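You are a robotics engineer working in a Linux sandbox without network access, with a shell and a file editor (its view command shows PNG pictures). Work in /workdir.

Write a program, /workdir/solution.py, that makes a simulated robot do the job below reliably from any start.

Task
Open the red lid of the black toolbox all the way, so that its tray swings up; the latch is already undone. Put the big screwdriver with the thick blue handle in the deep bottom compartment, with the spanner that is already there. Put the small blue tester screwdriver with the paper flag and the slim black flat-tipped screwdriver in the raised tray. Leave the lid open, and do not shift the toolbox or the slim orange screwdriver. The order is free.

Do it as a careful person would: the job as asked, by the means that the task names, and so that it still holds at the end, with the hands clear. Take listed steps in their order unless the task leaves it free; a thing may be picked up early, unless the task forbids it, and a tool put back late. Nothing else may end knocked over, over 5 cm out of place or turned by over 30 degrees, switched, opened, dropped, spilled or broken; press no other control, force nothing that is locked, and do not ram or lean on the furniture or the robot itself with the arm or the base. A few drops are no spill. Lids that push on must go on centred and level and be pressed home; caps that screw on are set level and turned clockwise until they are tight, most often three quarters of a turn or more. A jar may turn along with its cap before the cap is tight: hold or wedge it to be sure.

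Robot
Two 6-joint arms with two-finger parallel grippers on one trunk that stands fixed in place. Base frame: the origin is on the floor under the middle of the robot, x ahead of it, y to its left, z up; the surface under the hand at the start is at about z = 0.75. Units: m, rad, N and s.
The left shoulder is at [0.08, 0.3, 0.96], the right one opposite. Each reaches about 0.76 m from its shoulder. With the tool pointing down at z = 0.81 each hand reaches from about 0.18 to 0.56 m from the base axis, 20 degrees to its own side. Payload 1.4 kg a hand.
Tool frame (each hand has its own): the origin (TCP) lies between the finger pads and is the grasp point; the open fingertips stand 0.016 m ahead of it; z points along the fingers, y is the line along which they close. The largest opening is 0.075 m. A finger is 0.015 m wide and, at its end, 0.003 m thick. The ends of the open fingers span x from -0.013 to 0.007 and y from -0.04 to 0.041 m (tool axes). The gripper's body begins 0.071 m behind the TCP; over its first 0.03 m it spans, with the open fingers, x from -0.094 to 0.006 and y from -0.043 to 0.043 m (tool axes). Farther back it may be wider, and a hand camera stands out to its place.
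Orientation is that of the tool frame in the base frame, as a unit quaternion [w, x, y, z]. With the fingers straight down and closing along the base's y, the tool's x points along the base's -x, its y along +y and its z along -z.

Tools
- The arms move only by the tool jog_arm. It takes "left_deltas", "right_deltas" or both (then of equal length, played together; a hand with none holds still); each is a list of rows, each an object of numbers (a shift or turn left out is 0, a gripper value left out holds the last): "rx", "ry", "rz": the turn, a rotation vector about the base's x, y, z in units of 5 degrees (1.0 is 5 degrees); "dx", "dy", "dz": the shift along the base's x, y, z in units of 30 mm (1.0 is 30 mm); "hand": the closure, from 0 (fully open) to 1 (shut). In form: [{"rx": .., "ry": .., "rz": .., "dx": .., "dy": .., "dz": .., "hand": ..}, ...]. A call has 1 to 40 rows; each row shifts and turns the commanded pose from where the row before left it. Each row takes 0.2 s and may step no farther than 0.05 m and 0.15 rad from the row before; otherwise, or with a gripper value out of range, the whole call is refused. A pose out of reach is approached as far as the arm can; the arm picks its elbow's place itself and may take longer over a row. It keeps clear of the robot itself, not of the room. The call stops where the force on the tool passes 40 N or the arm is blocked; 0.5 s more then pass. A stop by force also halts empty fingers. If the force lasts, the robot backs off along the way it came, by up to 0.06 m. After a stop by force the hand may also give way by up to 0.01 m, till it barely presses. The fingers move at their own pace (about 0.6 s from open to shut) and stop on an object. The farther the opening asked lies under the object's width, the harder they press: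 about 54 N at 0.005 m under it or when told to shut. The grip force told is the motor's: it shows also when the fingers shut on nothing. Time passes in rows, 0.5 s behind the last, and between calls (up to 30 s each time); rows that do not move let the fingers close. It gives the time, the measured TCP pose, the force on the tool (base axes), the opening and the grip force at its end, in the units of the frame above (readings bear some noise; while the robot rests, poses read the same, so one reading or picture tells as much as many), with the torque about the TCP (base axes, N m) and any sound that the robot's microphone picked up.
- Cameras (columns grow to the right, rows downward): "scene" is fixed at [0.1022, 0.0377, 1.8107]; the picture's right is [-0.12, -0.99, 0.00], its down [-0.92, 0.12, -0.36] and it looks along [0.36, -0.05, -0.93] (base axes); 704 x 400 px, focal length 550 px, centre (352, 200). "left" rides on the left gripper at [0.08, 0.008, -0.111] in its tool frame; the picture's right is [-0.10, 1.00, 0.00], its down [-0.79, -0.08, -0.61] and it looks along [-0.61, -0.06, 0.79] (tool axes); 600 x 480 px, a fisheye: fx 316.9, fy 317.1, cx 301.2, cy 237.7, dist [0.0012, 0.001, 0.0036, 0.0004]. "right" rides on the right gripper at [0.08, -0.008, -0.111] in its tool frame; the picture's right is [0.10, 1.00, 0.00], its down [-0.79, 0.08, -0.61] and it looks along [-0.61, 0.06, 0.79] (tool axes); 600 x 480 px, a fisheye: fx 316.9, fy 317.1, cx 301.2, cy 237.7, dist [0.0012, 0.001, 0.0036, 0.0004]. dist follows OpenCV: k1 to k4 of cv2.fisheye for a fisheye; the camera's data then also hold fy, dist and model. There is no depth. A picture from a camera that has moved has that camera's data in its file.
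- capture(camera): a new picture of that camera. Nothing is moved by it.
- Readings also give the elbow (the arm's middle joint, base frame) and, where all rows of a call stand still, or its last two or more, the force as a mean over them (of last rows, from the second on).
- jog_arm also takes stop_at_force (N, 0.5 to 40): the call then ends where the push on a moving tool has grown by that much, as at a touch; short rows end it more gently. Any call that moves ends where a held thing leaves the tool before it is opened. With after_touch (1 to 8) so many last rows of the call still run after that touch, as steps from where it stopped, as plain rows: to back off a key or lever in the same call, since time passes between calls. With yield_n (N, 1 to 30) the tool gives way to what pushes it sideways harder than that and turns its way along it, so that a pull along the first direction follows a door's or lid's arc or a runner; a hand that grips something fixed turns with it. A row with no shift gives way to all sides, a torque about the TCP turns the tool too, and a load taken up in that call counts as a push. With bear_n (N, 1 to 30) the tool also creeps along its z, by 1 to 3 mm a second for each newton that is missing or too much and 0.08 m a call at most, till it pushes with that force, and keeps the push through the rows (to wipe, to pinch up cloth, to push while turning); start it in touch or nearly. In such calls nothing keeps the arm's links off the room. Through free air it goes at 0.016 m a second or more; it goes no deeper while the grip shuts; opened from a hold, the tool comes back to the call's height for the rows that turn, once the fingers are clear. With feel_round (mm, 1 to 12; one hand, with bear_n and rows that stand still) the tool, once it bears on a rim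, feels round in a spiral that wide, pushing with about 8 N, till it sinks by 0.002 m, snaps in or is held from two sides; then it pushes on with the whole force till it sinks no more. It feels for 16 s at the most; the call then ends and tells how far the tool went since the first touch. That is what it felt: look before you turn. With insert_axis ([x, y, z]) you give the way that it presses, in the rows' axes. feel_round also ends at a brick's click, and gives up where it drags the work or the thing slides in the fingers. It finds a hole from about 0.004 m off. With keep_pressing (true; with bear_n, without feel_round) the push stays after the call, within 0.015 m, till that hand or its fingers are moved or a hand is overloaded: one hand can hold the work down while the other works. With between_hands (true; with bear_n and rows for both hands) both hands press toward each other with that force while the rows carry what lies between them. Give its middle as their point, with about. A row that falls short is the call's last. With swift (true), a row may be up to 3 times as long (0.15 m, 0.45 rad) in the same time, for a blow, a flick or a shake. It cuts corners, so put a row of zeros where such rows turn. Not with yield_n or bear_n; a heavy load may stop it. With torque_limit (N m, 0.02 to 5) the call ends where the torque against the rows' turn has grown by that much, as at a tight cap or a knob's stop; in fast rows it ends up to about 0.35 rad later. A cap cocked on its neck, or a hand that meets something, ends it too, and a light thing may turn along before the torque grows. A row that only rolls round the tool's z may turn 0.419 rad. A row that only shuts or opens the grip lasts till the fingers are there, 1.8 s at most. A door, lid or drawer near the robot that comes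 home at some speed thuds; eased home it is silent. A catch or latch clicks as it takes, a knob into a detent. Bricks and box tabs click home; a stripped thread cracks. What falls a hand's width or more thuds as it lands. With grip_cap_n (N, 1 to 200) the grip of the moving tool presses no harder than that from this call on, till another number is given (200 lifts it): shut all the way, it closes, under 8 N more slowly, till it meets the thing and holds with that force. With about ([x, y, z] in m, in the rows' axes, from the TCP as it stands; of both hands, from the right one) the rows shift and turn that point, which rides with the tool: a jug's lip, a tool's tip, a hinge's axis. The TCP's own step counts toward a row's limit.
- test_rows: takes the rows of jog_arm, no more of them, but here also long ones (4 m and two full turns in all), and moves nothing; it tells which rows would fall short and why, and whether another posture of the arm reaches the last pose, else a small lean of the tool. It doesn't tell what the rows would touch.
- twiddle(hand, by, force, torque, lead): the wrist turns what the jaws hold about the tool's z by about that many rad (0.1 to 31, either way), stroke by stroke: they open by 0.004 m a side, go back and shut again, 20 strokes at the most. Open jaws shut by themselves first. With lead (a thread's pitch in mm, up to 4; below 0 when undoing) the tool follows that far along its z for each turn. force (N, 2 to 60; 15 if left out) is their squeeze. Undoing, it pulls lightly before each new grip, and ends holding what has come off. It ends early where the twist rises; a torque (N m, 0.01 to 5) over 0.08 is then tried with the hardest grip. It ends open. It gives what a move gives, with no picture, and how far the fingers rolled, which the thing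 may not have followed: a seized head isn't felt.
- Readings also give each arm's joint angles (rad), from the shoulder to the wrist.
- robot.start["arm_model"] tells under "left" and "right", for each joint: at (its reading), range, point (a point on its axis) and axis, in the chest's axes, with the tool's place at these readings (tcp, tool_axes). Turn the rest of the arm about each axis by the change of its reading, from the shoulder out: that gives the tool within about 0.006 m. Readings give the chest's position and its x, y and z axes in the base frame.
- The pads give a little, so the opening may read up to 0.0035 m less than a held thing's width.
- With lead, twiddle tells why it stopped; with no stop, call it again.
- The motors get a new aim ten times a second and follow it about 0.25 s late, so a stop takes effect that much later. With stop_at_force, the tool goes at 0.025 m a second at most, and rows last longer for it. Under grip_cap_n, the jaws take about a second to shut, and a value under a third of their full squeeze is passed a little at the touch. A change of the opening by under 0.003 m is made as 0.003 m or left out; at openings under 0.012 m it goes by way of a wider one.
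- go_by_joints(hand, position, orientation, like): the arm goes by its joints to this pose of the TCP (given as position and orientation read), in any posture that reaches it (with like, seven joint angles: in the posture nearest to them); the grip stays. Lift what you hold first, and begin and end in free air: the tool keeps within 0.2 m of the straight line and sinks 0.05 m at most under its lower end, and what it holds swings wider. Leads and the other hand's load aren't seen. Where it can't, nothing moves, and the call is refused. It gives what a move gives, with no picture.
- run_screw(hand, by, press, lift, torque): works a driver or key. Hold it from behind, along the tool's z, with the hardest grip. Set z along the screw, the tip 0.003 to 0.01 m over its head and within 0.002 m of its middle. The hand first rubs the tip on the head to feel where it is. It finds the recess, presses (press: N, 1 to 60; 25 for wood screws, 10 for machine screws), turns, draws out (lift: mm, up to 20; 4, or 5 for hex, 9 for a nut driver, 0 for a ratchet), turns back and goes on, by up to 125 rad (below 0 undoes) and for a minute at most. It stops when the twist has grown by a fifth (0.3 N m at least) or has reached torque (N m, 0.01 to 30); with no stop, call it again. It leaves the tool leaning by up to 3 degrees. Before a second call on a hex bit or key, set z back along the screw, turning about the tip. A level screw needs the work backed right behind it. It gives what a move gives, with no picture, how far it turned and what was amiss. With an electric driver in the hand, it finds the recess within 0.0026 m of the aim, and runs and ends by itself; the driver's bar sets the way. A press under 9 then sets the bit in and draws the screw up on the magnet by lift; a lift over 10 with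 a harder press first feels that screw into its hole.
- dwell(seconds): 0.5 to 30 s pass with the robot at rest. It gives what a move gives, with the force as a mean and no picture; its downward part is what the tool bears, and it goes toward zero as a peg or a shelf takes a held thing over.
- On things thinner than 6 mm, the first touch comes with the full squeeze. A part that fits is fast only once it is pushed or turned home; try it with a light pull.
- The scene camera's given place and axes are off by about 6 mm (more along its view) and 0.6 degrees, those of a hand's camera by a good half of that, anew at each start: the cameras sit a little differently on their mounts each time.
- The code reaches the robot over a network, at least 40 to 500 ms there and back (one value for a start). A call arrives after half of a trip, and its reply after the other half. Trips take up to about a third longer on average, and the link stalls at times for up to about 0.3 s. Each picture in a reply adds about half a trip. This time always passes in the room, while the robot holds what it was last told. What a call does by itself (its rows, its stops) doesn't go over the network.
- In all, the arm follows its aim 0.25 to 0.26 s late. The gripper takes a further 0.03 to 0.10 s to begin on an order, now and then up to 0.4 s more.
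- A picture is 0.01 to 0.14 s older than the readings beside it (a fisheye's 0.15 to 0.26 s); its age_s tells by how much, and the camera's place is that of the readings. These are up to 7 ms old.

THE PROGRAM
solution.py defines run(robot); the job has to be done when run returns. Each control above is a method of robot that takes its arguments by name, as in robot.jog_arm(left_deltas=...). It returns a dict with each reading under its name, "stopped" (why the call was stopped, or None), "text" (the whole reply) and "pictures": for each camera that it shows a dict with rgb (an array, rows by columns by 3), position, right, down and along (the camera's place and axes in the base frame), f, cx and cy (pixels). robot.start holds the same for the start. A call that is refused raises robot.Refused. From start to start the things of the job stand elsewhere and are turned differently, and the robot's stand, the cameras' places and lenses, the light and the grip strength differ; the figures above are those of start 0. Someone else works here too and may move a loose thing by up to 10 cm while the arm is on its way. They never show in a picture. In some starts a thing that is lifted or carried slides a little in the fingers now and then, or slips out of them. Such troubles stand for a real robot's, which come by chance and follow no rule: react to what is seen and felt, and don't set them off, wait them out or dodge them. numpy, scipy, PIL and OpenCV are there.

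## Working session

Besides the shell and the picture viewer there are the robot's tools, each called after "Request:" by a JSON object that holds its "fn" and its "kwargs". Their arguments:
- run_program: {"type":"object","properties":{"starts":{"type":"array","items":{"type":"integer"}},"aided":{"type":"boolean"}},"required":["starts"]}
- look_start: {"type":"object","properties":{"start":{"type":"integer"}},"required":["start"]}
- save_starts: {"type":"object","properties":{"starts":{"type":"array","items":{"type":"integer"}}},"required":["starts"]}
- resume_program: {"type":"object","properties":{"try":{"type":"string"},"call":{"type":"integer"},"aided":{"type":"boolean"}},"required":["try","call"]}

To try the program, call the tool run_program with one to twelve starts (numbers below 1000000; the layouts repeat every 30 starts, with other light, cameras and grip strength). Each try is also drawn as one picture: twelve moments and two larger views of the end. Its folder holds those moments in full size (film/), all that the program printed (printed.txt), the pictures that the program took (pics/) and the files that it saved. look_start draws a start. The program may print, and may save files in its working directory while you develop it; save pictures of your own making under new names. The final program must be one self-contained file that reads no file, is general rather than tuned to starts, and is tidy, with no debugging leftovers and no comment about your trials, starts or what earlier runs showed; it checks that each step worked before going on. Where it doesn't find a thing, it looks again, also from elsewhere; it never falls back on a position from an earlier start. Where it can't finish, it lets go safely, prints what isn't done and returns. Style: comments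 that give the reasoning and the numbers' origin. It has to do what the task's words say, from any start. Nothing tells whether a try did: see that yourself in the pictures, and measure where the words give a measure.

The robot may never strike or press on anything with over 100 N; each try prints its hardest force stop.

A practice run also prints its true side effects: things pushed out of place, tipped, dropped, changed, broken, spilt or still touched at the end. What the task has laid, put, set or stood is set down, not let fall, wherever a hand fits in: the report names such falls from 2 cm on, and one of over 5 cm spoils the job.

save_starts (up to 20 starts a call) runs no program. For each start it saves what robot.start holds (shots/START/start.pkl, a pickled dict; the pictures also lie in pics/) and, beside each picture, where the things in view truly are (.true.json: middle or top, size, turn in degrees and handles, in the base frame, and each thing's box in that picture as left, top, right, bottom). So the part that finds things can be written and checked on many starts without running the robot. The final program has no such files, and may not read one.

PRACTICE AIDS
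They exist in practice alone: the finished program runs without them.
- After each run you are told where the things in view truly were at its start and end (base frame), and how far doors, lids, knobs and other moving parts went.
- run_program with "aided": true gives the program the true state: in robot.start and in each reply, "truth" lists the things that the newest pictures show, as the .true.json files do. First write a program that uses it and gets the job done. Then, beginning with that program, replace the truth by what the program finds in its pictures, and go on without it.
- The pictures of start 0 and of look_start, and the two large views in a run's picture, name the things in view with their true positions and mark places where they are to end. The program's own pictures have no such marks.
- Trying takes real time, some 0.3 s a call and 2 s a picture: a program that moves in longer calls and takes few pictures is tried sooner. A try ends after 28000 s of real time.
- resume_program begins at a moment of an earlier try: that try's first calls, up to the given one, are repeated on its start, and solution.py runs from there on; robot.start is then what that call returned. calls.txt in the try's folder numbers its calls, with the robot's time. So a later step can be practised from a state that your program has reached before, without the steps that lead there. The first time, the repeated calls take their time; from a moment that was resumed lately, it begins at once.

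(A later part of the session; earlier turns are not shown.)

```bash
cd /workdir; cat src/b_vision.py
```

```text
# ------------------------------------------------------------------------------------------------------------ vision

class View:
    """A picture with its lens. eye and axes (rows: right, down, along) say where it was taken from."""

    def __init__(self, picture):
        self.lens = picture
        self.eye = np.array(picture['position'], float)
        self.axes = np.array([picture[k] for k in ('right', 'down', 'along')], float)
        rgb = cv2.GaussianBlur(picture['rgb'].astype(np.float32), (0, 0), 0.8)
        other = rgb[..., 1:].max(-1)
        self.redness = rgb[..., 0] - 1.25 * other                   # linear, so that an edge lies at its half height
        self.chroma = (rgb[..., 0] - other) / (rgb[..., 0] + 6)     # lid over 0.45, table under 0.3, in sun or shade
        self.grey = rgb.mean(-1)
        self.log = np.log(rgb + 6)                                  # a shadow shifts all three alike; 6 damps the grain
        self.free = np.zeros(self.grey.shape, np.uint8)             # where neither the robot nor the frame is
        self.free[4:-4, 4:-4] = 1
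        if 'dist' in picture:
            rows, columns = np.indices(self.free.shape)
            self.free[np.hypot(columns - picture['cx'], rows - picture['cy']) > 1.05 * picture['f']] = 0

    def project(self, points):
        c, lens = (points - self.eye) @ self.axes.T, self.lens
        off = np.hypot(c[..., 0], c[..., 1]) + 1e-12
        if 'dist' in lens:
            angle = np.arctan2(off, c[..., 2])
            scale = angle * np.polyval([*lens['dist'][::-1], 1], angle ** 2) / off
        else:
            scale = 1 / np.maximum(c[..., 2], 1e-3)
        return vec(lens['cx'] + lens['f'] * scale * c[..., 0], lens['cy'] + lens.get('fy', lens['f']) * scale * c[..., 1])

    @staticmethod
    def sample(image, pixels, order=1):
        at = np.moveaxis(pixels[..., ::-1], -1, 0)
        if image.ndim == 2:
            return map_coordinates(image, at, order=order, mode='nearest')
        return np.stack([map_coordinates(image[..., k], at, order=order, mode='nearest') for k in range(3)], -1)

    def shows(self, pixels):
        return self.sample(self.free, pixels, 0) > 0

    def hide(self, corners, pad):
        """Marks the convex hull of these points as hidden, with pad pixels round it."""
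        steps = np.linspace(0, 1, 5)[:, None, None, None]
        pixels = self.project(corners[:, None] + steps * (corners - corners[:, None])).reshape(-1, 2)
        hull = cv2.convexHull(np.clip(pixels, -3000, 3000).astype(np.int32))
        cv2.fillConvexPoly(self.free, hull, 0)
        cv2.polylines(self.free, [hull], True, 0, 2 * pad + 1)

    def normals(self, points, tangents, outward):
        """Pixels of points on an outline, and its outward normals there."""
        pixels = self.project(points)
        t = unit(self.project(points + 1e-4 * tangents) - pixels)
        n = vec(t[:, 1], -t[:, 0])
        return pixels, n * np.sign((n * (self.project(points + 1e-4 * outward) - pixels)).sum(-1))[:, None]

    def seek(self, pixels, normals, reach, red):
        """The clearest edge within reach along each normal: from red to not red, or from dark to lighter."""
        if not len(pixels):
            return pixels, np.zeros(0, bool)
        steps, half = np.arange(-reach - 3, reach + 3.01, 0.5), 6
        across = np.array([-1.5, 0, 1.5])[:, None, None, None] * vec(normals[:, 1], -normals[:, 0])[:, None]
        lines = pixels[:, None] + steps[:, None] * normals[:, None] + across
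        chroma = self.sample(self.chroma, lines).mean(0)
        level = self.sample(self.redness if red else -self.grey, lines).mean(0)
        before, after = level[:, half - 3:-half - 3], level[:, half + 3:3 - half]
        if red:
            clear = (before - after) / 4 * (chroma[:, :-2 * half] > 0.38) * (level[:, 2 * half:] < 0.4 * level[:, :-2 * half])
        else:
            clear = np.log((2 - after) / (2 - before)) / 0.2
        clear *= chroma[:, 2 * half:] < 0.42
        best, rows = clear.argmax(1), np.arange(len(pixels))
        # The area under the step places the edge to a fraction of a pixel, however blurred it is.
        step = level[rows[:, None], best[:, None] + np.arange(2 * half + 1)]
        high, low = step[:, :2].mean(1)[:, None], step[:, -2:].mean(1)[:, None]
        area = np.clip((step - low) / np.maximum(high - low, 1e-3), 0, 1).sum(1)
        hits = pixels + (steps[best + half] + (area - half - 0.5) / 2)[:, None] * normals
        return hits, (clear[rows, best] > 1) & (best > 0) & (best < clear.shape[1] - 1) & self.shows(hits)


def fit_edges(edges, place, guess, covariance, reaches):
    """Fits parameters, known beforehand as guess and covariance, so that a model's outline meets the picture's edges.

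    edges(x, reach) gives model points, the pixels found for them, the normals there and how many were looked for;
    place(x, points) gives the model points' pixels. Returns x, its covariance, and the number and share that fit.
    """
    x, prior = guess.copy(), np.linalg.inv(covariance)
    for reach in reaches:
        points, hits, normals, sought = edges(x, reach)
        if len(points) < 10:
            return guess, covariance, 0, 0.0
        misses = np.array([((place(x + d, points) - hits) * normals).sum(-1)
                           for d in np.vstack([0 * x, 1e-6 * np.eye(len(x))])])
        miss, slope, step = misses[0], (misses[1:] - misses[0]).T / 1e-6, 0 * x
        scale = max(0.7, reach / 5)
        for widen in (3, 2, 1.5, 1, 1, 1):
            # Cauchy weights; neighbouring points share the model's faults, so each counts as three times as noisy.
            weight = 1 / (1 + ((miss + slope @ step) / (scale * widen)) ** 2) / (3 * scale) ** 2
            known = slope.T @ (weight[:, None] * slope) + prior
            step = np.linalg.solve(known, -slope.T @ (weight * miss) - prior @ (x - guess))
        x = x + step
    good = int((abs(miss + slope @ step) < 1.5).sum())
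    return x, np.linalg.inv(known), good, good / sought


class Solid:
    """A convex part of the toolbox, stacked from rounded rectangles: (half length in x, in y, corner radius, z) in mm."""

    def __init__(self, red, rings, x=0.0, swing=0.0):
        arc = np.arange(4)[:, None] * np.pi / 2 + np.linspace(0, np.pi / 2, 5)
        sx, sy = np.array([[1], [-1], [-1], [1]]), np.array([[1], [1], [-1], [-1]])
        corners = np.vstack([vec(x + sx * (a - r) + r * np.cos(arc), sy * (b - r) + r * np.sin(arc), z).reshape(-1, 3)
                             for a, b, r, z in rings]) * MM
        corners = HINGE + (corners - HINGE) @ turn(1, swing).T
        hull = ConvexHull(corners)
        edges = [(f, g, *np.delete(hull.simplices[f], k)) for f, others in enumerate(hull.neighbors)
                 for k, g in enumerate(others) if g > f]
        self.red, self.planes, self.centre = red, hull.equations, corners.mean(0)
        self.faces, self.ends = np.array(edges)[:, :2], corners[np.array(edges)[:, 2:]]

    def outline(self, eye, spacing):
        """Points on its outline as seen from eye, spacing radians apart, with their tangents and outward directions."""
        facing = (self.planes[:, :3] @ eye + self.planes[:, 3] > 0)[self.faces]
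        a, b = np.moveaxis(self.ends[facing[:, 0] != facing[:, 1]], 1, 0)
        reached = np.r_[0, np.cumsum(norm(unit(a - eye) - unit(b - eye)))]
        at = np.interp(np.arange(spacing / 2, reached[-1], spacing), reached, np.arange(len(reached)))
        a, b = a[at.astype(int)], b[at.astype(int)]
        outward = unit(np.cross(b - a, a - eye))
        return a + (at % 1)[:, None] * (b - a), unit(b - a), outward * np.sign(outward @ (eye - self.centre))[:, None]

    def covers(self, eye, points):
        """Whether the rays from eye through these points meet it."""
        height, climb = self.planes[:, :3] @ eye + self.planes[:, 3], (points - eye) @ self.planes[:, :3].T
        meets = -height / np.where(abs(climb) < 1e-12, 1e-12, climb)
        return np.where(climb < 0, meets, 0).max(-1) < np.where(climb >= 0, meets, np.inf).min(-1)


def box_solids(is_open):
    """The parts whose outlines show, those that cover others first."""
    lid = Solid(True, [(69.8, 137.9, 13.8, 95), (64.6, 132.7, 10.4, 119.6), (62.6, 130.7, 12.7, 123.9),
                       (56.5, 124.6, 13.3, 132.5)], swing=LID_OPEN * is_open)
    rim = Solid(False, [(69.2, 138.5, 15.1, 85.3), (69.2, 138.5, 15.1, 95)])
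    body = Solid(False, [(61.9, 127.2, 15.4, 2.7), (67.3, 135, 15.9, 85.3)])
    tray = Solid(False, [(33, 122, 5, 110), (35.5, 124.5, 5, 136)], x=83)
    return [tray, rim, body, lid] if is_open else [lid, rim, body]


def paint(solids, eye, points):
    """What the rays through these points should show: 0 background, 1 the red lid, 2 black plastic."""
    seen = np.zeros(points.shape[:-1], int)
    for solid in solids[::-1]:
        seen[solid.covers(eye, points)] = 1 if solid.red else 2
    return seen


def box_edges(view, solids, reach):
    """The edges that the box should show and those found for them. The view is placed in the box frame."""
    found, sought, pixel = [], 0, 1 / view.lens['f']
    for solid in solids:
        points, tangents, outward = solid.outline(view.eye, (5 if 'dist' in view.lens else 3) * pixel)
        offsets = np.array([-5, -2, 2, 5])[:, None, None] * pixel * norm(points - view.eye)[:, None] * outward
        far_in, inside, outside, far_out = paint(solids, view.eye, points + offsets)
        pixels, normals = view.normals(points, tangents, outward)
        plain = (inside == (1 if solid.red else 2)) & (inside != outside) & (far_out != inside) & view.shows(pixels)
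        plain &= (far_out == outside) & (far_in == inside) & ((view.project(points + offsets[3]) - pixels) ** 2).any(-1)
        normals[outside == 1] *= -1
        for red in (True, False):
            # Shadows make dark edges too, so a far search trusts only the red ones.
            chosen = plain & (((inside == 1) | (outside == 1)) == red) & (red or reach < 20)
            hits, ok = view.seek(pixels[chosen], normals[chosen], reach, red)
            found.append((points[chosen][ok], hits[ok], normals[chosen][ok]))
            sought += chosen.sum()
    return (*(np.vstack(part) for part in zip(*found)), sought)


def find_lid(view):
    """x, y and heading of the shut lid in a picture from above, or None: the red patch that has its size."""
    cell = 0.004
    grid = vec(np.arange(0.26, 0.9, cell)[None], np.arange(-0.65, 0.65, cell)[:, None], TABLE + 0.12)
    red = (view.sample(view.chroma, view.project(grid)) > 0.42).astype(np.uint8)
    red = cv2.morphologyEx(red, cv2.MORPH_CLOSE, np.ones((5, 5), np.uint8))
    red = cv2.morphologyEx(red, cv2.MORPH_OPEN, np.ones((5, 5), np.uint8))
    best = None
    for contour in cv2.findContours(red, cv2.RETR_EXTERNAL, cv2.CHAIN_APPROX_NONE)[0]:
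        centre, size, angle = cv2.minAreaRect(contour)
        wrong = norm(np.sort(size) * cell - [0.14, 0.276])
        if wrong < 0.05 and (best is None or wrong < best[0]):
            heading = (angle + 90 * (size[0] > size[1]) + 90) % 180 - 90     # the latch is on the robot's side
            best = wrong, np.r_[grid[0, 0, :2] + np.array(centre) * cell, heading * DEG]


# The hand cameras sit up to some millimetres off their given places, which is too much for the 8 mm catch. The outline
# of the open fingers tells where they are. These are that outline's lines for the right hand, in mm in the tool frame,
# each with its outward direction; the left hand is the mirror image.
FINGER_LINES = [([(7, -39.3, 14.5), (7, -43, -10), (7, -57.2, -46)], (0, -1, 0)),
                ([(7, 39.3, 14.5), (7, 43.1, -10), (7, 58.9, -50)], (0, 1, 0)),
                ([(-6.2, -37.5, 15), (-20.3, -37.5, -3), (-41.4, -37.5, -40)], (0, 1, 0)),
                ([(-4, 37.5, 15), (-19.4, 37.5, -3), (-43.8, 37.5, -40)], (0, -1, 0)),
                ([(7, -24, -65.2), (7, -5, -65.2)], (0, 0, 1)), ([(7, 2, -75.3), (7, 18, -75.3)], (0, 0, 1))]


def given_mount(side):
    """A hand camera's place and axes in the tool frame, as the data sheet has them."""
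    return (np.array([0.0804, 0.0079 * side, -0.111]),
            np.array([[-0.0982 * side, 0.9952, 0], [-0.7871, -0.0778 * side, -0.612], [-0.609, -0.06 * side, 0.7909]]))


def find_mount(view, side):
    """The camera's true mount, from a picture of the open fingers, and how many outline points bear it out."""
    rows = []
    for line, outward in FINGER_LINES:
        for a, b in zip(np.array(line), np.array(line[1:])):
            count = int(norm(b - a) / 2)
            rows += [(MM * (a + (b - a) * (k + 0.5) / count), unit(b - a), outward) for k in range(count)]
    points, tangents, outward = np.moveaxis(np.array(rows) * [1, -side, 1], 1, 0)
    eye, axes = given_mount(side)

    def place(x, chosen):
        view.eye, view.axes = eye + x[:3], axes @ spin(x[3:]).T
        return view.project(chosen)

    def edges(x, reach):
        place(x, points)
        pixels, normals = view.normals(points, tangents, outward)
        hits, ok = view.seek(pixels, normals, reach, False)
        return points[ok], hits[ok], normals[ok], len(points)

    x, _, good, _ = fit_edges(edges, place, np.zeros(6), np.diag(np.repeat([0.005, 0.008], 3) ** 2), (16, 10, 6, 4, 3))
    place(x, points)
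    return good, (view.eye, view.axes)


def tint(colour, step):
    """How strongly a step in log colour, from the background to a thing, speaks for that colour; about 1 if it is."""
    bluer, darker = step[..., 2] - step[..., 0], -step.mean(-1)
    if colour == 'blue':
        return (bluer - 0.15) / 0.6
    if colour == 'orange':
        return -bluer / 0.5
    if colour == 'black':
        return darker / 0.5 - over(bluer - 0.45) / 0.2 - over(-bluer - 0.15) / 0.2
    return abs(darker) / 0.2                    # steel is lighter or darker, as the light falls


def likeness(view, tool, rows):
    """How well the picture shows this screwdriver at each row of (x, y, z, heading); up to 1.

    Every 8 mm along it, its colour must stand out from both sides, which no shadow's edge or larger thing does.
    """
    axis = vec(np.cos(rows[:, 3]), np.sin(rows[:, 3]), 0)[:, None]
    beyond = tool.along[0] - np.array([0.009, 0.015])
    along, radius = np.r_[tool.along, beyond], np.r_[tool.radius, [tool.radius[0]] * 2]
    points = rows[:, None, :3] + along[:, None] * axis
    rays = points - view.eye
    pad = np.maximum(0.003, 1.8 * norm(rays) / view.lens['f'])
    lanes = np.stack(np.broadcast_arrays(-radius - pad, radius + pad, -0.6 * radius, 0, 0.6 * radius))
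    pixels = view.project(points + lanes[..., None] * unit(np.cross(axis, rays)))
    colours, shown = view.sample(view.log, pixels), view.shows(pixels).all(0)
    steps = colours[2:].mean(0) - colours[:2]
    wanted = np.r_[tool.colour, [tool.colour[1]] * 2]
    marks = np.zeros(shown.shape)
    for colour in set(wanted):
        marks[:, wanted == colour] = np.tanh(over(tint(colour, steps[:, :, wanted == colour])).min(0))
    marks[:, -2:] *= -1                         # the handle must end where the model does
    weight = np.where(wanted == 'metal', 0.5, 1.0)
    # Hidden stations are left out, but not more than a quarter of them.
    whole = np.maximum((weight * shown)[:, :-2].sum(1), 0.75 * weight[:-2].sum())
    return (marks * weight * shown).sum(1) / whole


def spot(view, tool, floor, centre, reach, allowed):
    """The best match (likeness, middle, heading) with the handle within reach of centre, on a floor at that height."""
    cell, height = 0.003, floor + tool.thickness / 2
    span = np.arange(-reach, reach, cell)
    grid = vec(centre[0] + span[:, None], centre[1] + span, height)
    pixels = view.project(grid)
    flat = (view.sample(view.log, pixels) * 45).astype(np.uint8)
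    stands_out = tint(tool.colour[3], (flat.astype(np.float32) - cv2.medianBlur(flat, 23)) / 45)
    stands_out = cv2.GaussianBlur(stands_out, (0, 0), tool.thickness / cell / 4) * view.shows(pixels) * allowed(grid)
    ridge = (stands_out > 0.35) & (stands_out > 0.85 * cv2.dilate(stands_out, np.ones((3, 3), np.uint8)))
    ridge &= np.indices(ridge.shape).sum(0) % 2 == 0
    if not ridge.any():
        return 0.0, None, None
    seeds = grid[ridge][np.argsort(-stands_out[ridge])[:500]]
    rows = np.array([[*seed, heading] for seed in seeds for heading in np.arange(0, 360, 10) * DEG])

    def rate(handles):
        middles = handles.copy()
        middles[:, :2] -= tool.grip * vec(np.cos(handles[:, 3]), np.sin(handles[:, 3]))
        return likeness(view, tool, middles), middles

    random = np.random.default_rng(0)
    for keep, scatter in ((60, 1.0), (30, 0.7), (12, 0.4), (6, 0.2), (3, 0.1)):
        best = rows[np.argsort(-rate(rows)[0])[:keep]]
        rows = np.vstack([best, np.repeat(best, 1200 // keep, 0)])
        rows[keep:] += scatter * random.normal(size=rows[keep:].shape) * [0.003, 0.003, 0, 3 * DEG]
    scores, middles = rate(rows)
    return scores.max(), middles[scores.argmax(), :3], middles[scores.argmax(), 3]
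```

```bash
cd /workdir; cat src/d_plan.py; cat /tmp/plan1.py; cat tools/mk.sh; cat tools/e5.py
```

```text
# ---------------------------------------------------------------------------------------------------------- planning

STAND_OFF = 0.04        # a grasp is approached straight along the fingers from this far
LET_GO = 0.008          # the fingers open by this much to let go
TRAVEL_GAP = 0.03       # kept from everything on the way; covers the errors of an arm that has not yet seen the box


def crowding(gaps, wanted):
    """Cost of passing closer than wanted: 1 for 4 mm too close, and steep under 3 mm from touching."""
    return (over(wanted - gaps).max(-1) / 0.004) ** 2 + (over(np.minimum(wanted, 0.003) - gaps).max(-1) / 0.001) ** 2


def spread(tool):
    """The opening for a grasp: 10 mm to spare on either side."""
    return tool.thickness + 0.02


def grasp_pose(tool, flip, pitch, lean, slide):
    """The tool pose at which the shut fingers hold the handle and their lowest corner is on what it lies on."""
    R = attitude(tool.heading + flip * np.pi, pitch, lean)
    rise = attitude(tool.heading + flip * np.pi, 0.0, lean) @ -UP
    corner = TIP_CORNERS[0] + np.clip(0.5 - pitch, 0, 1)[..., None] * (TIP_CORNERS[1] - TIP_CORNERS[0])
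    radius = tool.thickness / 2
    depth = (radius - (radius + 0.002) * abs(np.sin(lean))) / np.cos(lean) - 0.006 * np.sin(abs(pitch)) * (
        1 - np.minimum(abs(2 * pitch), 1))
    spot = tool.middle + (tool.grip + slide)[..., None] * tool.axis()
    return spot - depth[..., None] * rise - apply(R, corner), R


def in_hand(tool, p, R):
    """The screwdriver's middle and axis in the tool frame, once the fingers have centred it."""
    back = np.swapaxes(R, -1, -2)
    spot, axis = apply(back, tool.middle + tool.grip * tool.axis() - p), back @ tool.axis()
    axis = unit(axis * [1, 0, 1])
    return spot * [1, 0, 1] - tool.grip * axis, axis


def grasp_cost(world, arm, tool, flip, x):
    """x: pitch, lean, slide. Leaning lifts one fingertip off the table, which a slim handle bears badly."""
    p, R = grasp_pose(tool, flip, *x.T)
    cost = (x[:, 0] / 0.6) ** 2 + (x[:, 1] / (0.12 + 6 * tool.thickness)) ** 2 + (x[:, 2] / 0.01) ** 2
    for back in (0, STAND_OFF):
        q = arm.joints(p - back * R[..., 2], R)
        gaps = world.gaps(arm, q, hand_balls(spread(tool)), ignore=tool, grounded=True)
        cost += strain(q) + crowding(gaps, 0.016)
    return cost


GRASP_RANGE = np.array([[-35 * DEG, -30 * DEG, -0.015], [42 * DEG, 30 * DEG, 0.008]])


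def lay_pose(world, tool, hold, flip, x):
    """x: the screwdriver's middle (x, y) in the box frame, its gap to the floor, its skew and dip, the hand's lean."""
    middle, axis = hold
    floor = BAYS[tool.bay][2]
    frame = turn(2, world.box_yaw + (0.5 + flip) * np.pi + x[:, 3]) @ turn(1, x[:, 4]) @ turn(0, x[:, 5])
    own_y = vec(0, np.sign(-axis[..., 0]), 0)
    own = np.stack(np.broadcast_arrays(axis, own_y, np.cross(axis, own_y)), -1)
    R = frame @ np.swapaxes(own, -1, -2)
    return world.from_box(vec(x[:, 0], x[:, 1], floor + tool.thickness / 2 + x[:, 2])) - apply(R, middle), R


def lay_cost(world, arm, tool, hold, flip, x):
    p, R = lay_pose(world, tool, hold, flip, x)
    load = tool.balls(*hold)
    hand = hand_balls(tool.thickness + LET_GO)
    balls = np.concatenate([np.broadcast_to(hand, load.shape[:-2] + hand.shape), load], -2)
    cost = (x[:, 2] / 0.007) ** 2 + (x[:, 3] / 0.5) ** 2 + (x[:, 4] / 0.1) ** 2 + (x[:, 5] / 0.6) ** 2
    cost += ((x[:, 1] - np.mean(BAYS[tool.bay][1])) / 0.04) ** 2
    for back in (0, 0.025):
        q = arm.joints(p - back * R[..., 2], R)
        cost += strain(q) + crowding(world.gaps(arm, q, balls, ignore=tool), 0.011)
    return cost


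def lay_range(tool):
    (x0, x1), (y0, y1), _, skew = BAYS[tool.bay]
    return np.array([[x0, y0, 0.003, -skew, -0.3, -70 * DEG], [x1, y1, 0.04, skew, 0.3, 70 * DEG]])


def plan_stowing(world, arm, tool, flips):
    """The best grasp and place together, since the grasp decides how the hand will stand in the box."""
    def cost(x):
        hold = in_hand(tool, *grasp_pose(tool, flips[0], *x[:, :3].T))
        return grasp_cost(world, arm, tool, flips[0], x[:, :3]) + lay_cost(world, arm, tool, hold, flips[1], x[:, 3:])

    return search(cost, *np.hstack([GRASP_RANGE, lay_range(tool)]), samples=600)


import sys,pickle,time
exec(open('src/a_geometry.py').read()+open('src/d_plan.py').read())
np.set_printoptions(precision=1,suppress=True,linewidth=170)
class Arm:
    def __init__(s,n): s.name=n; s.side=SIDES[n]
    def joints(s,p,R): return inverse(s.side,p,R)
class World:
    def from_box(s,P): return s.box+P@turn(2,s.box_yaw).T
    def gaps(s,arm,q,balls,ignore=None,grounded=False):
        p,R,links=forward(arm.side,q)
        P=p[...,None,:]+balls[...,:3]@np.swapaxes(R,-1,-2)
        mid=links[...,:1,:]+(links[...,1:2,:]-links[...,:1,:])*np.array([[0.5],[0.75]])
        P=np.concatenate([P,mid,links[...,1:,:]],-2); r=np.concatenate([balls[...,3],np.full(balls.shape[:-2]+(4,),LINK_RADIUS)],-1)
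        B=(P-s.box)@turn(2,s.box_yaw)
        d=np.minimum(to_blocks(B,OPEN_BLOCKS),to_blocks(HINGE+(B-HINGE)@turn(1,LID_OPEN),LID_BLOCKS))
        for t in s.tools:
            if t is not ignore and t.middle is not None: d=np.minimum(d,t.distance(P))
        h=P[...,2]-TABLE
        if grounded: h[...,:FINGER_BALLS]=1
        return np.minimum(d,h)-r
L=pickle.load(open('/tmp/L.pkl','rb'))
names=['big cross-head screwdriver','slim flat screwdriver','mains tester screwdriver','slim cross-head screwdriver']
for s in map(int,sys.argv[1:]):
    w=World(); w.box=np.r_[L[s]['toolbox lid']['centre'][:2],TABLE]; w.box_yaw=0.; w.tools=screwdrivers()
    for t,n in zip(w.tools,names):
        if n in L[s]: t.middle=np.array(L[s][n]['centre']); t.heading=L[s][n]['yaw']*DEG
    for t in w.tools[:3]:
        if t.middle is None: print(s,t.name,'unseen'); continue
        t0=time.time()
        res=sorted([(plan_stowing(w,Arm(h),t,(a,b)),h,a,b) for h in SIDES for a in (0,1) for b in (0,1)],key=lambda r:r[0][0])
        (c,x),h,a,b=res[0]; arm=Arm(h)
        g=grasp_cost(w,arm,t,a,x[None,:3])[0]
        print(f'{s:2d} {t.name[4:12]} {h[0]} {a}{b} c {c:6.1f} g {g:5.1f} next {res[1][0][0]:6.1f}',x/[DEG,DEG,MM,MM,MM,MM,DEG,DEG,DEG],f'{time.time()-t0:.1f}s')
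        p,R=lay_pose(w,t,in_hand(t,*grasp_pose(t,a,*x[None,:3].T)),b,x[None,3:])
        t.middle=w.from_box(np.array([x[3],x[4],BAYS[t.bay][2]+t.thickness/2])); t.heading=(0.5+b)*np.pi+x[6]
#!/bin/bash
# builds an experiment into solution.py
cat tools/base.py tools/cam.py tools/kin.py tools/fit.py tools/fit2.py tools/cal.py "$@" | grep -v '^from \(cam\|base\|kin\|fit\|fit2\|cal\) import' > solution.py
def run(robot):
    d=Dev(robot)
    T={t['name']:t for t in robot.start['truth']}
    o=np.array(T['toolbox lid']['centre']); o[2]=0.75
    h='right'
    mount=calib(h,robot.start['pictures'][h])
    st=dict(D=np.eye(3),off=np.zeros(3))
    def snap(fit=True,theta=0):
        r=d.snap(h); p,R=d.pose(h); c=placed(r['pictures'][h],mount,p,R); r['state']=d.last; r['mount']=mount
        T={t['name']:t for t in r['truth']}
        print('   lid',T.get('toolbox lid',{}).get('now'),T.get('toolbox',{}).get('centre'),T.get('toolbox tray inside'))
        if not fit: return
        x0=np.r_[st['off']+st['D']@(c['position']-p)-(c['position']-p),Rot.from_matrix(st['D']).as_rotvec()]
        x,rr,M=fitpose2(c,[V+o for V in parts(S,theta)],fingermask(c,p,R,d.last[h+'_gripper_width']),x0)
        D=rv(x[3:]); tcp=c['position']+x[:3]+D@(p-c['position']); st.update(D=D,off=tcp-p)
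        print('off',st['off']*1e3,np.degrees(x[3:]),[len(m[1]) for m in M],np.median(abs(rr.fun)))
        print('tip',(tcp+D@R@tip-o)*1e3)
    Rt=O(-8,87,-90); sg=-np.sign(Rt[2,1]); tip=np.array([0.001,sg*0.0375,0.0145])
    def at(q,Rt=Rt): return o+np.array(q)-Rt@tip-st['off'],st['D'].T@Rt
    p,R=d.cmd[h]
    d.go(h,[(p+[0,0,0.08],R),(o+[-0.14,-0.1,0.22],O(0,45,-45)),at([-0.12,0,0.13]),at([-0.11,0,0.10])])
    snap()
    d.go(h,[at([-0.087,0,0.091])]); settle(d,h,*at([-0.087,0,0.091]),tol=0.002,n=3); snap()
    settle(d,h,*at([-0.071,0,0.091]),tol=0.0015,n=3); snap()
    lag=d.cmd[h][0]-d.pose(h)[0]
    def go(pts):
        way=[(at(q)[0]+lag,at(q)[1]) for q in pts]; print([margin(h,*w) for w in way[-1:]]); d.go(h,way,step=0.012); snap(False)
    rim=lambda th,ins: [0.075-0.145*np.cos(np.radians(th))+ins,0,0.095+0.145*np.sin(np.radians(th))]
    go([rim(0,0),rim(8,0)])
    go([rim(8,0.008),rim(15,0.012)])
    go([rim(22,0.015),rim(30,0.015)])
    go([rim(38,0.02),rim(45,0.025)])
    go([[0.03,0,0.205]])
    go([[0.06,0,0.205]])
    go([[0.09,0,0.205]])
    go([[0.115,0,0.2]])
    d.snap('scene')
    go([[0.135,0,0.19]])
    go([[0.155,0,0.185]])
    go([[-0.05,0,0.2]])
    d.go(h,[(o+[-0.12,0,0.2],O(0,45))]); snap(False)
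    d.go(h,[(o+[-0.07,0,0.2],O(0,15))]); snap(False)
    d.go(h,[(o+[-0.15,-0.25,0.2],O(0,15))]); snap(False)
    print(d.snap('scene')['truth'])
    d.save()
```

```bash
cd /workdir; cat tools/base.py; cat tools/kin.py; cat tools/mont.py; cat tools/cal.py; ls runs/008_start0 runs/008_start0/*/ | head -80; cat runs/008_start0/printed.txt | head -80
```

```text
import numpy as np, cv2, pickle, json, time
from scipy.spatial.transform import Rotation as Rot
np.set_printoptions(precision=4, suppress=True, linewidth=160)
def quat2R(q): return Rot.from_quat([q[1],q[2],q[3],q[0]]).as_matrix()
def R2quat(R):
    q=Rot.from_matrix(R).as_quat(); return [float(q[3]),float(q[0]),float(q[1]),float(q[2])]
def rv(v): return Rot.from_rotvec(v).as_matrix()
def Rx(d): return rv([np.radians(d),0,0])
def Ry(d): return rv([0,np.radians(d),0])
def Rz(d): return rv([0,0,np.radians(d)])
DOWN=np.diag([-1.,1,-1])
class Dev:
    def __init__(s,robot):
        s.r=robot; s.last=robot.start; s.log=[]
        s.cmd={h:s.pose(h) for h in ('left','right')}
    def pose(s,h):
        return np.array(s.last[h+'_position']),quat2R(s.last[h+'_orientation'])
    def rows(s,h,way,step=0.03,turn=0.12,hand=None):
        p,R=s.cmd[h]; out=[]
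        for (q,Q) in way:
            q=np.array(q,float)
            d=q-p; w=Rot.from_matrix(Q@R.T).as_rotvec()
            n=max(1,int(np.ceil(max(np.linalg.norm(d)/step,np.linalg.norm(w)/turn))))
            for i in range(n):
                r=dict(zip(('dx','dy','dz','rx','ry','rz'),map(float,np.r_[d/n/0.03,np.degrees(w/n)/5])))
                if hand is not None: r['hand']=hand
                out.append(r)
            p,R=q,Q
        s.cmd[h]=(p,R)
        return out
    def go(s,h,way,step=0.03,turn=0.12,hand=None,**kw):
        rows=s.rows(h,way,step,turn,hand)
        for i in range(0,len(rows),40):
            s.last=s.r.jog_arm(**{h+'_deltas':rows[i:i+40]},**kw)
            if s.last['stopped']: print('STOP',s.last['stopped']); break
        s.tell(h)
    def tell(s,h):
        p,R=s.pose(h); c,C=s.cmd[h]
        print(h,'t',s.last['time_s'],'cmd',c,'err mm',(p-c)*1e3,'deg',np.degrees(Rot.from_matrix(R@C.T).as_rotvec()),'F',s.last[h+'_force'],'w',s.last[h+'_gripper_width'],s.last[h+'_joint angles'],list(s.last['pictures']))
    def snap(s,cam):
        r=s.r.capture(camera=cam); s.log.append(r); return r
    def save(s,name='log.pkl'): pickle.dump(s.log,open(name,'wb'))
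def O(yaw,tilt,roll=0): return Rz(yaw)@Ry(-tilt)@DOWN@Rz(roll)
def settle(d,h,p,R,tol=0.001,n=5,**kw):
    for i in range(n):
        m,M=d.pose(h); c,C=d.cmd[h]
        if np.linalg.norm(p-m)<tol: break
        d.go(h,[(c+(p-m),R@M.T@C)],**kw)
    print('   settled',(d.pose(h)[0]-p)*1e3,i)
import numpy as np
from base import *
L1,L2,L3,BEND=0.264,0.2522,0.074,0.2402
WRIST=np.array([-0.0443,0,-0.167])
LO=np.array([-2.583,-1.536,0.035,-1.536,0.035,-2.059]); HI=np.array([3.019,2.059,3.054,1.536,3.107,2.059])
def fk(h,q):
    s=1 if h=='right' else -1
    if len(q)==7: q=[q[0],q[1]]+list(q[3:])
    a,b,c=q[1],q[1]+q[2]-BEND,q[1]+q[2]+q[3]
    Z=rv([0,0,s*q[0]])
    W=np.array([0.06,-0.3*s,0.96])+Z@[0.02+L1*np.sin(a)+L2*np.sin(b)+L3*np.sin(c),0,L1*np.cos(a)+L2*np.cos(b)+L3*np.cos(c)]
    R=Z@rv([0,c-np.pi,0])@rv([-s*(q[4]-np.pi/2),0,0])@rv([0,0,-s*q[5]])@DOWN
    return W-R@WRIST,R
def ik(h,p,R):
    s=1 if h=='right' else -1
    W=np.asarray(p)+R@WRIST-[0.06,-0.3*s,0.96]
    yaw=np.arctan2(W[1],W[0])
    M=rv([0,0,-yaw])@R@DOWN
    # M = Ry(c-pi) Rx(e) Rz(g)
    e=-np.arcsin(np.clip(M[1,2],-1,1)); c=np.pi+np.arctan2(M[0,2],M[2,2]); g=np.arctan2(M[1,0],M[1,1])
    x=np.hypot(W[0],W[1])-0.02-L3*np.sin(c); z=W[2]-L3*np.cos(c)
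    d=np.hypot(x,z)
    ce=(d*d-L1*L1-L2*L2)/(2*L1*L2)
    el=np.arccos(np.clip(ce,-1,1))
    a=np.arctan2(x,z)-np.arctan2(L2*np.sin(el),L1+L2*np.cos(el))
    q=np.array([s*yaw,a,el+BEND,c-a-el-BEND,np.pi/2-s*e,-s*g])
    return q,L1+L2-d
def margin(h,p,R):
    q,slack=ik(h,p,R)
    return min((q-LO).min(),(HI-q).min()),slack
import sys,glob
from PIL import Image, ImageDraw
def mont(fs,out='pics/a.png',cols=3,g=0.6,size=(600,480)):
    n=len(fs); W=Image.new('RGB',(size[0]*min(cols,n),size[1]*((n+cols-1)//cols)))
    for i,f in enumerate(fs):
        im=Image.open(f).convert('RGB').point(lambda v:255*(v/255)**g)
        im.thumbnail(size); ImageDraw.Draw(im).text((3,3),'/'.join(f.split('/')[-3:]),fill=(255,255,0))
        W.paste(im,((i%cols)*size[0],(i//cols)*size[1]))
    W.save(out)
if __name__=='__main__':
    run=sys.argv[1]
    fs=sorted(f for f in glob.glob(f'runs/{run}*/pics/*.png') if '000_' not in f)
    if len(sys.argv)>2: fs=fs[int(sys.argv[2]):int(sys.argv[3])]
    mont(fs); print(len(fs))
from fit2 import *
S=np.array([69.8,137.9,13.8,119.6,5.2,10.4,123.9,7.2,12.7,132.5,13.3,13.3,69.2,138.5,15.1,85.3,67.3,135.0,15.9,61.9,127.2,15.4,2.7])*1e-3
FL=[([[7,-39.3,14.5],[7,-43,-10],[7,-57.2,-46]],[0,-1,0]),([[-41.4,-37.5,-40],[-20.3,-37.5,-3],[-6.2,-37.5,15]],[0,1,0]),
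    ([[-4,37.5,15],[-19.4,37.5,-3],[-43.8,37.5,-40]],[0,-1,0]),([[7,58.9,-50],[7,43.1,-10],[7,39.3,14.5]],[0,1,0]),
    ([[7,-24,-65.2],[7,-5,-65.2]],[0,0,1]),([[7,2,-75.3],[7,18,-75.3]],[0,0,1])]
def nominal(h):
    m=np.array([1,1 if h=='left' else -1,1])
    return dict(position=np.array([0.0804,0.0079,-0.111])*m,right=np.array([-0.0982,0.9952,0])*m*m[1],down=np.array([-0.7871,-0.0778,-0.612])*m,along=np.array([-0.609,-0.060,0.7909])*m)
def calib(h,pic):
    c=dict(pic); c.update(nominal(h)); m=np.array([1,1 if h=='right' else -1,1]); ch=channels(pic['rgb'])
    P=[];T=[];Out=[]
    for v,o in FL:
        v=np.array(v)*1e-3
        for a,b in zip(v,v[1:]):
            n=max(2,int(np.linalg.norm(b-a)/0.002))
            for t in (np.arange(n)+.5)/n: P.append(a+(b-a)*t); T.append(b-a); Out.append(o)
    P,T,Out=np.array(P)*m,np.array(T)*m,np.array(Out)*m
    x=np.zeros(6)
    for reach in (16,10,6,4,3):
        cc=moved(c,x); uv=project(cc,P); t=project(cc,P+T*1e-3)-uv; t/=np.linalg.norm(t,axis=1)[:,None]; n=np.c_[t[:,1],-t[:,0]]
        n*=np.sign((n*(project(cc,P+Out*1e-3)-uv)).sum(1))[:,None]
        hit,ok=seek(ch,uv,n,reach,False)
        f=lambda x: np.r_[((project(moved(c,x),P)-hit)*n).sum(1)[ok]/max(0.7,reach/5),2*x[:3]/0.003,2*x[3:]/0.006]
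        r=least_squares(f,x,loss='cauchy',x_scale=0.01); x=r.x
    print('calib',h,x[:3]*1e3,np.degrees(x[3:]),ok.sum(),np.median(abs(r.fun)))
    cc=moved(c,x); return {k:cc[k] for k in ('position','right','down','along')}
def placed(pic,mount,p,R):
    c=dict(pic); c['position']=p+R@mount['position']
    for k in ('right','down','along'): c[k]=R@mount[k]
    return c
runs/008_start0:
calls.txt
film
film.png
log.pkl
pics
printed.txt
solution.py

runs/008_start0/film/:
00_0s.png
01_6s.png
02_12s.png
03_12s.png
04_18s.png
05_24s.png
06_27s.png
07_35s.png
08_42s.png
09_42s.png
10_46s.png
11_46s.png

runs/008_start0/pics/:
000_left.json
000_left.png
000_right.json
000_right.png
000_scene.json
000_scene.png
003_right.json
003_right.png
006_right.json
006_right.png
008_right.json
008_right.png
011_right.json
011_right.png
013_right.json
013_right.png
015_right.json
015_right.png
018_right.json
018_right.png
020_right.json
020_right.png
022_right.json
022_right.png
025_right.json
025_right.png
027_right.json
027_right.png
028_scene.json
028_scene.png
030_right.json
030_right.png
032_right.json
032_right.png
035_right.json
035_right.png
037_right.json
037_right.png
040_right.json
040_right.png
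042_right.json
042_right.png
043_scene.json
043_scene.png
calib right [-1.1039 -0.0453 -1.5894] [ 0.2332  0.0509 -0.0505] 127 0.32467920118178567
right t 5.5 cmd [ 0.4167 -0.0303  0.8882] err mm [-2.2435  0.0676  0.9925] deg [-0.0932 -0.0088  0.0923] F [-1.6, -1.6, 2.9] w 0.0749 [1.042, 0.826, 0.0, 2.14, -1.257, 2.749, -1.443] []
   lid -0.0 [0.536, -0.033, 0.797] {'name': 'toolbox tray inside', 'top': [0.546, -0.058, 0.834], 'size': [0.188, 0.058], 'yaw': -90.0}
off [ 7.7463 -5.4348 -2.4602] [-2.7931 -0.1067  1.7114] [109, 0, 55] 0.5736348804416129
tip [-104.3108   -6.8984   98.7333]
right t 7.5 cmd [ 0.432  -0.0248  0.8817] err mm [-1.5972  0.1329  3.9323] deg [ 0.1038 -0.2714  0.2782] F [-2.2, -3.1, 3.7] w 0.0749 [1.018, 0.853, 0.0, 2.059, -1.192, 2.744, -1.382] []
right t 8.5 cmd [ 0.4336 -0.025   0.8777] err mm [-2.0944  0.9658  3.4646] deg [-0.1054 -0.1647  0.4522] F [-1.8, -2.8, 2.1] w 0.0749 [1.016, 0.867, 0.0, 2.047, -1.178, 2.745, -1.375] []
   settled [-0.4972  0.8329 -0.4677] 1
   lid -0.0 [0.536, -0.033, 0.797] {'name': 'toolbox tray inside', 'top': [0.546, -0.058, 0.834], 'size': [0.188, 0.058], 'yaw': -90.0}
off [ 7.9953 -4.6515 -2.254 ] [-2.9603  0.0375  1.6227] [117, 0, 54] 0.49051815925937714
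tip [-87.4097   1.3772  90.7049]
right t 10.1 cmd [ 0.4498 -0.0266  0.878 ] err mm [-1.5425 -0.0181  3.4031] deg [ 0.4361 -0.3823 -0.0083] F [-3.1, -2.5, 2.7] w 0.0749 [0.977, 0.887, 0.0, 2.007, -1.182, 2.717, -1.382] []
   settled [ 0.5518 -0.9839 -0.0615] 1
   lid -0.0 [0.536, -0.033, 0.797] {'name': 'toolbox tray inside', 'top': [0.546, -0.058, 0.834], 'size': [0.188, 0.058], 'yaw': -90.0}
off [ 8.1157 -5.531  -2.4175] [-2.8289  0.0159  1.6687] [104, 0, 58] 0.47311758505248913
tip [-70.1864  -1.4943  90.796 ]
[(np.float64(0.39850210077613113), np.float64(0.1891634657160457))]
right t 12.2 cmd [ 0.4516 -0.0247  0.9024] err mm [-1.9814 -0.6815 -6.902 ] deg [-0.8631  0.5799 -0.3498] F [1.6, 3.1, -5.1] w 0.0749 [0.977, 0.836, 0.0, 2.009, -1.11, 2.714, -1.391] []
   lid 3.4 [0.536, -0.033, 0.797] {'name': 'toolbox tray inside', 'top': [0.546, -0.058, 0.837], 'size': [0.188, 0.058], 'yaw': -90.0}
[(np.float64(0.428312392270219), np.float64(0.18172748028977254))]
right t 14.1 cmd [ 0.4671 -0.0247  0.9198] err mm [ -5.411   -0.9815 -11.7506] deg [-1.3216  1.1278  0.0728] F [-2.3, 0.4, -3.3] w 0.0749 [0.953, 0.803, 0.0, 1.988, -1.051, 2.683, -1.396] []
   lid 8.2 [0.546, -0.034, 0.797] {'name': 'toolbox tray inside', 'top': [0.556, -0.059, 0.841], 'size': [0.188, 0.058], 'yaw': -91.0}
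[(np.float64(0.4604292294777892), np.float64(0.17146210606411266))]
right t 16.3 cmd [ 0.4846 -0.0247  0.9547] err mm [ -5.0966  -0.4815 -11.3219] deg [-1.1187  0.8864 -0.168 ] F [-3.1, -0.7, -2.8] w 0.0749 [0.92, 0.726, 0.0, 1.932, -0.934, 2.656, -1.407] []
   lid 22.4 [0.553, -0.034, 0.797] {'name': 'toolbox tray inside', 'top': [0.568, -0.059, 0.851], 'size': [0.188, 0.058], 'yaw': -92.0}
[(np.float64(0.5170578413832403), np.float64(0.1482017276550217))]
right t 18.4 cmd [ 0.5176 -0.0247  0.9848] err mm [-3.1398  3.2185 -7.2524] deg [-0.3487  0.3538  0.1399] F [-2.3, 0.1, -3.4] w 0.0749 [0.864, 0.707, 0.0, 1.798, -0.81, 2.595, -1.422] []
   lid 37.7 [0.567, -0.031, 0.797] {'name': 'toolbox tray inside', 'top': [0.588, -0.059, 0.861], 'size': [0.188, 0.058], 'yaw': -96.0}
[(np.float64(0.5678863800214202), np.float64(0.12562467139697625))]
right t 20.5 cmd [ 0.5502 -0.0247  0.9922] err mm [-2.5703 -0.2815  4.4781] deg [ 0.2787 -0.2652 -0.2368] F [-4.6, -2.9, 0.3] w 0.0749 [0.808, 0.733, 0.0, 1.67, -0.735, 2.545, -1.436] []
   lid 50.5 [0.567, -0.031, 0.797] {'name': 'toolbox tray inside', 'top': [0.597, -0.06, 0.867], 'size': [0.188, 0.058], 'yaw': -96.0}
[(np.float64(0.6107534487526669), np.float64(0.10464582780152104))]
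right t 22.4 cmd [ 0.5802 -0.0247  0.9922] err mm [-2.9703 -0.2815  4.5781] deg [ 0.396  -0.2778 -0.1259] F [-4.6, -4.2, 1.2] w 0.0749 [0.764, 0.799, 0.0, 1.546, -0.682, 2.499, -1.44] []
   lid 51.1 [0.567, -0.031, 0.797] {'name': 'toolbox tray inside', 'top': [0.597, -0.06, 0.867], 'size': [0.188, 0.058], 'yaw': -96.0}
[(np.float64(0.610273698095191), np.float64(0.08277191838473241))]
right t 24.4 cmd [ 0.6102 -0.0247  0.9922] err mm [-2.1703 -0.5815  5.2781] deg [ 0.5005 -0.4015 -0.1321] F [-6.8, -6.0, 0.9] w 0.0749 [0.723, 0.88, 0.0, 1.396, -0.62, 2.459, -1.447] []
   lid 64.3 [0.567, -0.031, 0.797] {'name': 'toolbox tray inside', 'top': [0.607, -0.061, 0.871], 'size': [0.188, 0.058], 'yaw': -96.0}
[(np.float64(0.6059014831939846), np.float64(0.06447858013340607))]
right t 26.5 cmd [ 0.6352 -0.0247  0.9872] err mm [-1.8703 -0.1815  5.5781] deg [ 0.4942 -0.5188 -0.0211] F [-7.2, -5.2, 0.1] w 0.0749 [0.693, 0.963, 0.0, 1.258, -0.569, 2.429, -1.45] []
   lid 76.2 [0.567, -0.031, 0.797] {'name': 'toolbox tray inside', 'top': [0.617, -0.062, 0.873], 'size': [0.188, 0.058], 'yaw': -96.0}
[(np.float64(0.6028161659853617), np.float64(0.049917645459312376))]
right t 28.7 cmd [ 0.6552 -0.0247  0.9772] err mm [-0.8703  0.3185  5.1781] deg [ 0.4878 -0.5125 -0.2493] F [-11.5, -8.3, 2.7] w 0.0749 [0.668, 1.054, 0.0, 1.126, -0.531, 2.405, -1.452] []
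   lid 120.0 [0.567, -0.031, 0.797] {'name': 'toolbox tray inside', 'top': [0.649, -0.065, 0.862], 'size': [0.188, 0.058], 'yaw': -96.0}
[(np.float64(0.6000381938408401), np.float64(0.03450934045516407))]
right t 30.5 cmd [ 0.6752 -0.0247  0.9722] err mm [-1.4703  0.5185  4.8781] deg [ 0.4942 -0.5188 -0.0211] F [-9.5, -7.3, 1.5] w 0.0749 [0.649, 1.138, 0.0, 0.979, -0.471, 2.384, -1.456] []
   lid 120.0 [0.567, -0.031, 0.797] {'name': 'toolbox tray inside', 'top': [0.649, -0.065, 0.862], 'size': [0.188, 0.058], 'yaw': -96.0}
[(np.float64(0.43404149521089064), np.float64(0.1768739025452965))]
right t 35.4 cmd [ 0.4702 -0.0247  0.9872] err mm [ 2.7297  0.6185 -5.7219] deg [-1.1834  0.7106  0.1191] F [3.8, 3.8, -2.1] w 0.0749 [0.934, 0.614, 0.0, 1.939, -0.833, 2.665, -1.412] []
   lid 120.0 [0.567, -0.031, 0.797] {'name': 'toolbox tray inside', 'top': [0.649, -0.065, 0.862], 'size': [0.188, 0.058], 'yaw': -96.0}
right t 39.5 cmd [ 0.419 -0.033  0.95 ] err mm [-1.   0.  -5.3] deg [-0.8544  0.3332  0.2662] F [4.5, 5.4, -0.2] w 0.0749 [0.778, 0.288, 0.0, 1.758, 0.487, 2.094, 0.6] []
   lid 120.0 [0.567, -0.031, 0.797] {'name': 'toolbox tray inside', 'top': [0.649, -0.065, 0.862], 'size': [0.188, 0.058], 'yaw': -96.0}
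right t 42.0 cmd [ 0.469 -0.033  0.95 ] err mm [-1.2  0.8  2.1] deg [ 0.2122 -0.7418  0.1435] F [-10.8, -8.6, -5.1] w 0.0749 [0.583, 0.897, 0.0, 0.627, 1.386, 1.716, 0.564] []
   lid 120.0 [0.567, -0.031, 0.797] {'name': 'toolbox tray inside', 'top': [0.649, -0.065, 0.862], 'size': [0.188, 0.058], 'yaw': -96.0}
right t 45.2 cmd [ 0.389 -0.283  0.95 ] err mm [-0.7 -0.4 -2.2] deg [-0.2272  0.4089 -0.0299] F [5.4, 1.1, 0.7] w 0.0749 [0.052, 0.154, 0.0, 1.775, 0.96, 1.588, 0.051] []
   lid 120.0 [0.567, -0.031, 0.797] {'name': 'toolbox tray inside', 'top': [0.649, -0.065, 0.862], 'size': [0.188, 0.058], 'yaw': -96.0}
[{'name': 'toolbox lid', 'centre': [0.704, -0.047, 0.897], 'handles': [[0.723, -0.049, 0.974]], 'moves': 'turns', 'axis': [0.11, 0.99, 0.0], 'pivot': [0.645, -0.04, 0.845], 'now': 120.0, 'shut_open': [0.0, 120.0]}, {'name': 'big cross-head screwdriver', 'centre': [0.484, 0.204, 0.76], 'size': [0.159, 0.028, 0.024], 'yaw': -2.0, 'tilt': 3, 'foot_top_z': [0.744, 0.776]}, {'name': 'toolbox bottom', 'top': [0.559, -0.03, 0.754], 'size': [0.232, 0.092], 'yaw': -96.0}, {'name': 'mains tester screwdriver', 'centre': [0.473, -0.285, 0.756], 'size': [0.137, 0.015, 0.013], 'yaw': -125.0, 'tilt': 2, 'foot_top_z': [0.746, 0.765]}, {'name': 'toolbox tray inside', 'top': [0.649, -0.065, 0.862], 'size': [0.188, 0.058], 'yaw': -96.0}, {'name': 'slim flat screwdriver', 'centre': [0.571, 0.314, 0.755], 'size': [0.135, 0.012, 0.01], 'yaw': 85.0, 'tilt': 0, 'foot_top_z': [0.75, 0.76]}, {'name': 'tester flag label', 'centre': [0.446, -0.289, 0.754], 'moves': 'turns', 'axis': [-0.57, -0.82, -0.04], 'pivot': [0.472, -0.287, 0.756], 'now': 4.0, 'shut_open': [0.0, 170.0]}, {'name': 'right tray link', 'centre': [0.597, -0.165, 0.851], 'moves': 'turns', 'axis': [0.11, 0.99, 0.0], 'pivot':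 [0.582, -0.164, 0.833], 'now': 120.0, 'shut_open': [0.0, 120.0]}, {'name': 'left tray link', 'centre': [0.627, 0.093, 0.851], 'moves': 'turns', 'axis': [0.11, 0.99, 0.0], 'pivot': [0.612, 0.095, 0.833], 'now': 120.0, 'shut_open': [0.0, 120.0]}, {'name': 'toolbox latch', 'centre': [0.494, -0.023, 0.81], 'handles': [[0.493, -0.023, 0.801]], 'moves': 'turns', 'axis': [-0.11, -0.99, 0.0], 'pivot': [0.495, -0.023, 0.828], 'now': 160.0, 'shut_open': [0.0, 160.0]}, {'name': 'slim cross-head screwdriver', 'centre': [0.608, -0.433, 0.755], 'size': [0.136, 0.012, 0.01], 'yaw': 0.0, 'tilt': 3, 'foot_top_z': [0.746, 0.763]}, {'name': 'toolbox', 'centre': [0.567, -0.031, 0.797], 'size': [0.277, 0.154, 0.095], 'yaw': -96.0, 'tilt': 0, 'foot_top_z': [0.75, 0.845]}, {'name': 'adjustable spanner', 'centre': [0.574, -0.032, 0.761], 'size': [0.208, 0.056, 0.015], 'yaw': -97.0, 'tilt': 0, 'foot_top_z': [0.753, 0.769], 'handles': [[0.579, 0.005, 0.759]]}, {'name': 'toolbox tray', 'centre': [0.653, -0.037, 0.866], 'moves': 'turns', 'axis': [-0.11, -0.99, 0.0], 'pivot': [0.674, -0.043, 0.881], 'now': 120.0, 'shut_open': [0.0, 120.0]}, {'name': 'toolbox handle', 'centre': [0.698, -0.046, 0.867], 'handles': [[0.694, -0.045, 0.86]], 'moves': 'turns', 'axis': [-0.11, -0.99, 0.0], 'pivot': [0.712, -0.047, 0.891], 'now': 0.0, 'shut_open': [0.0, 90.0]}]
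```

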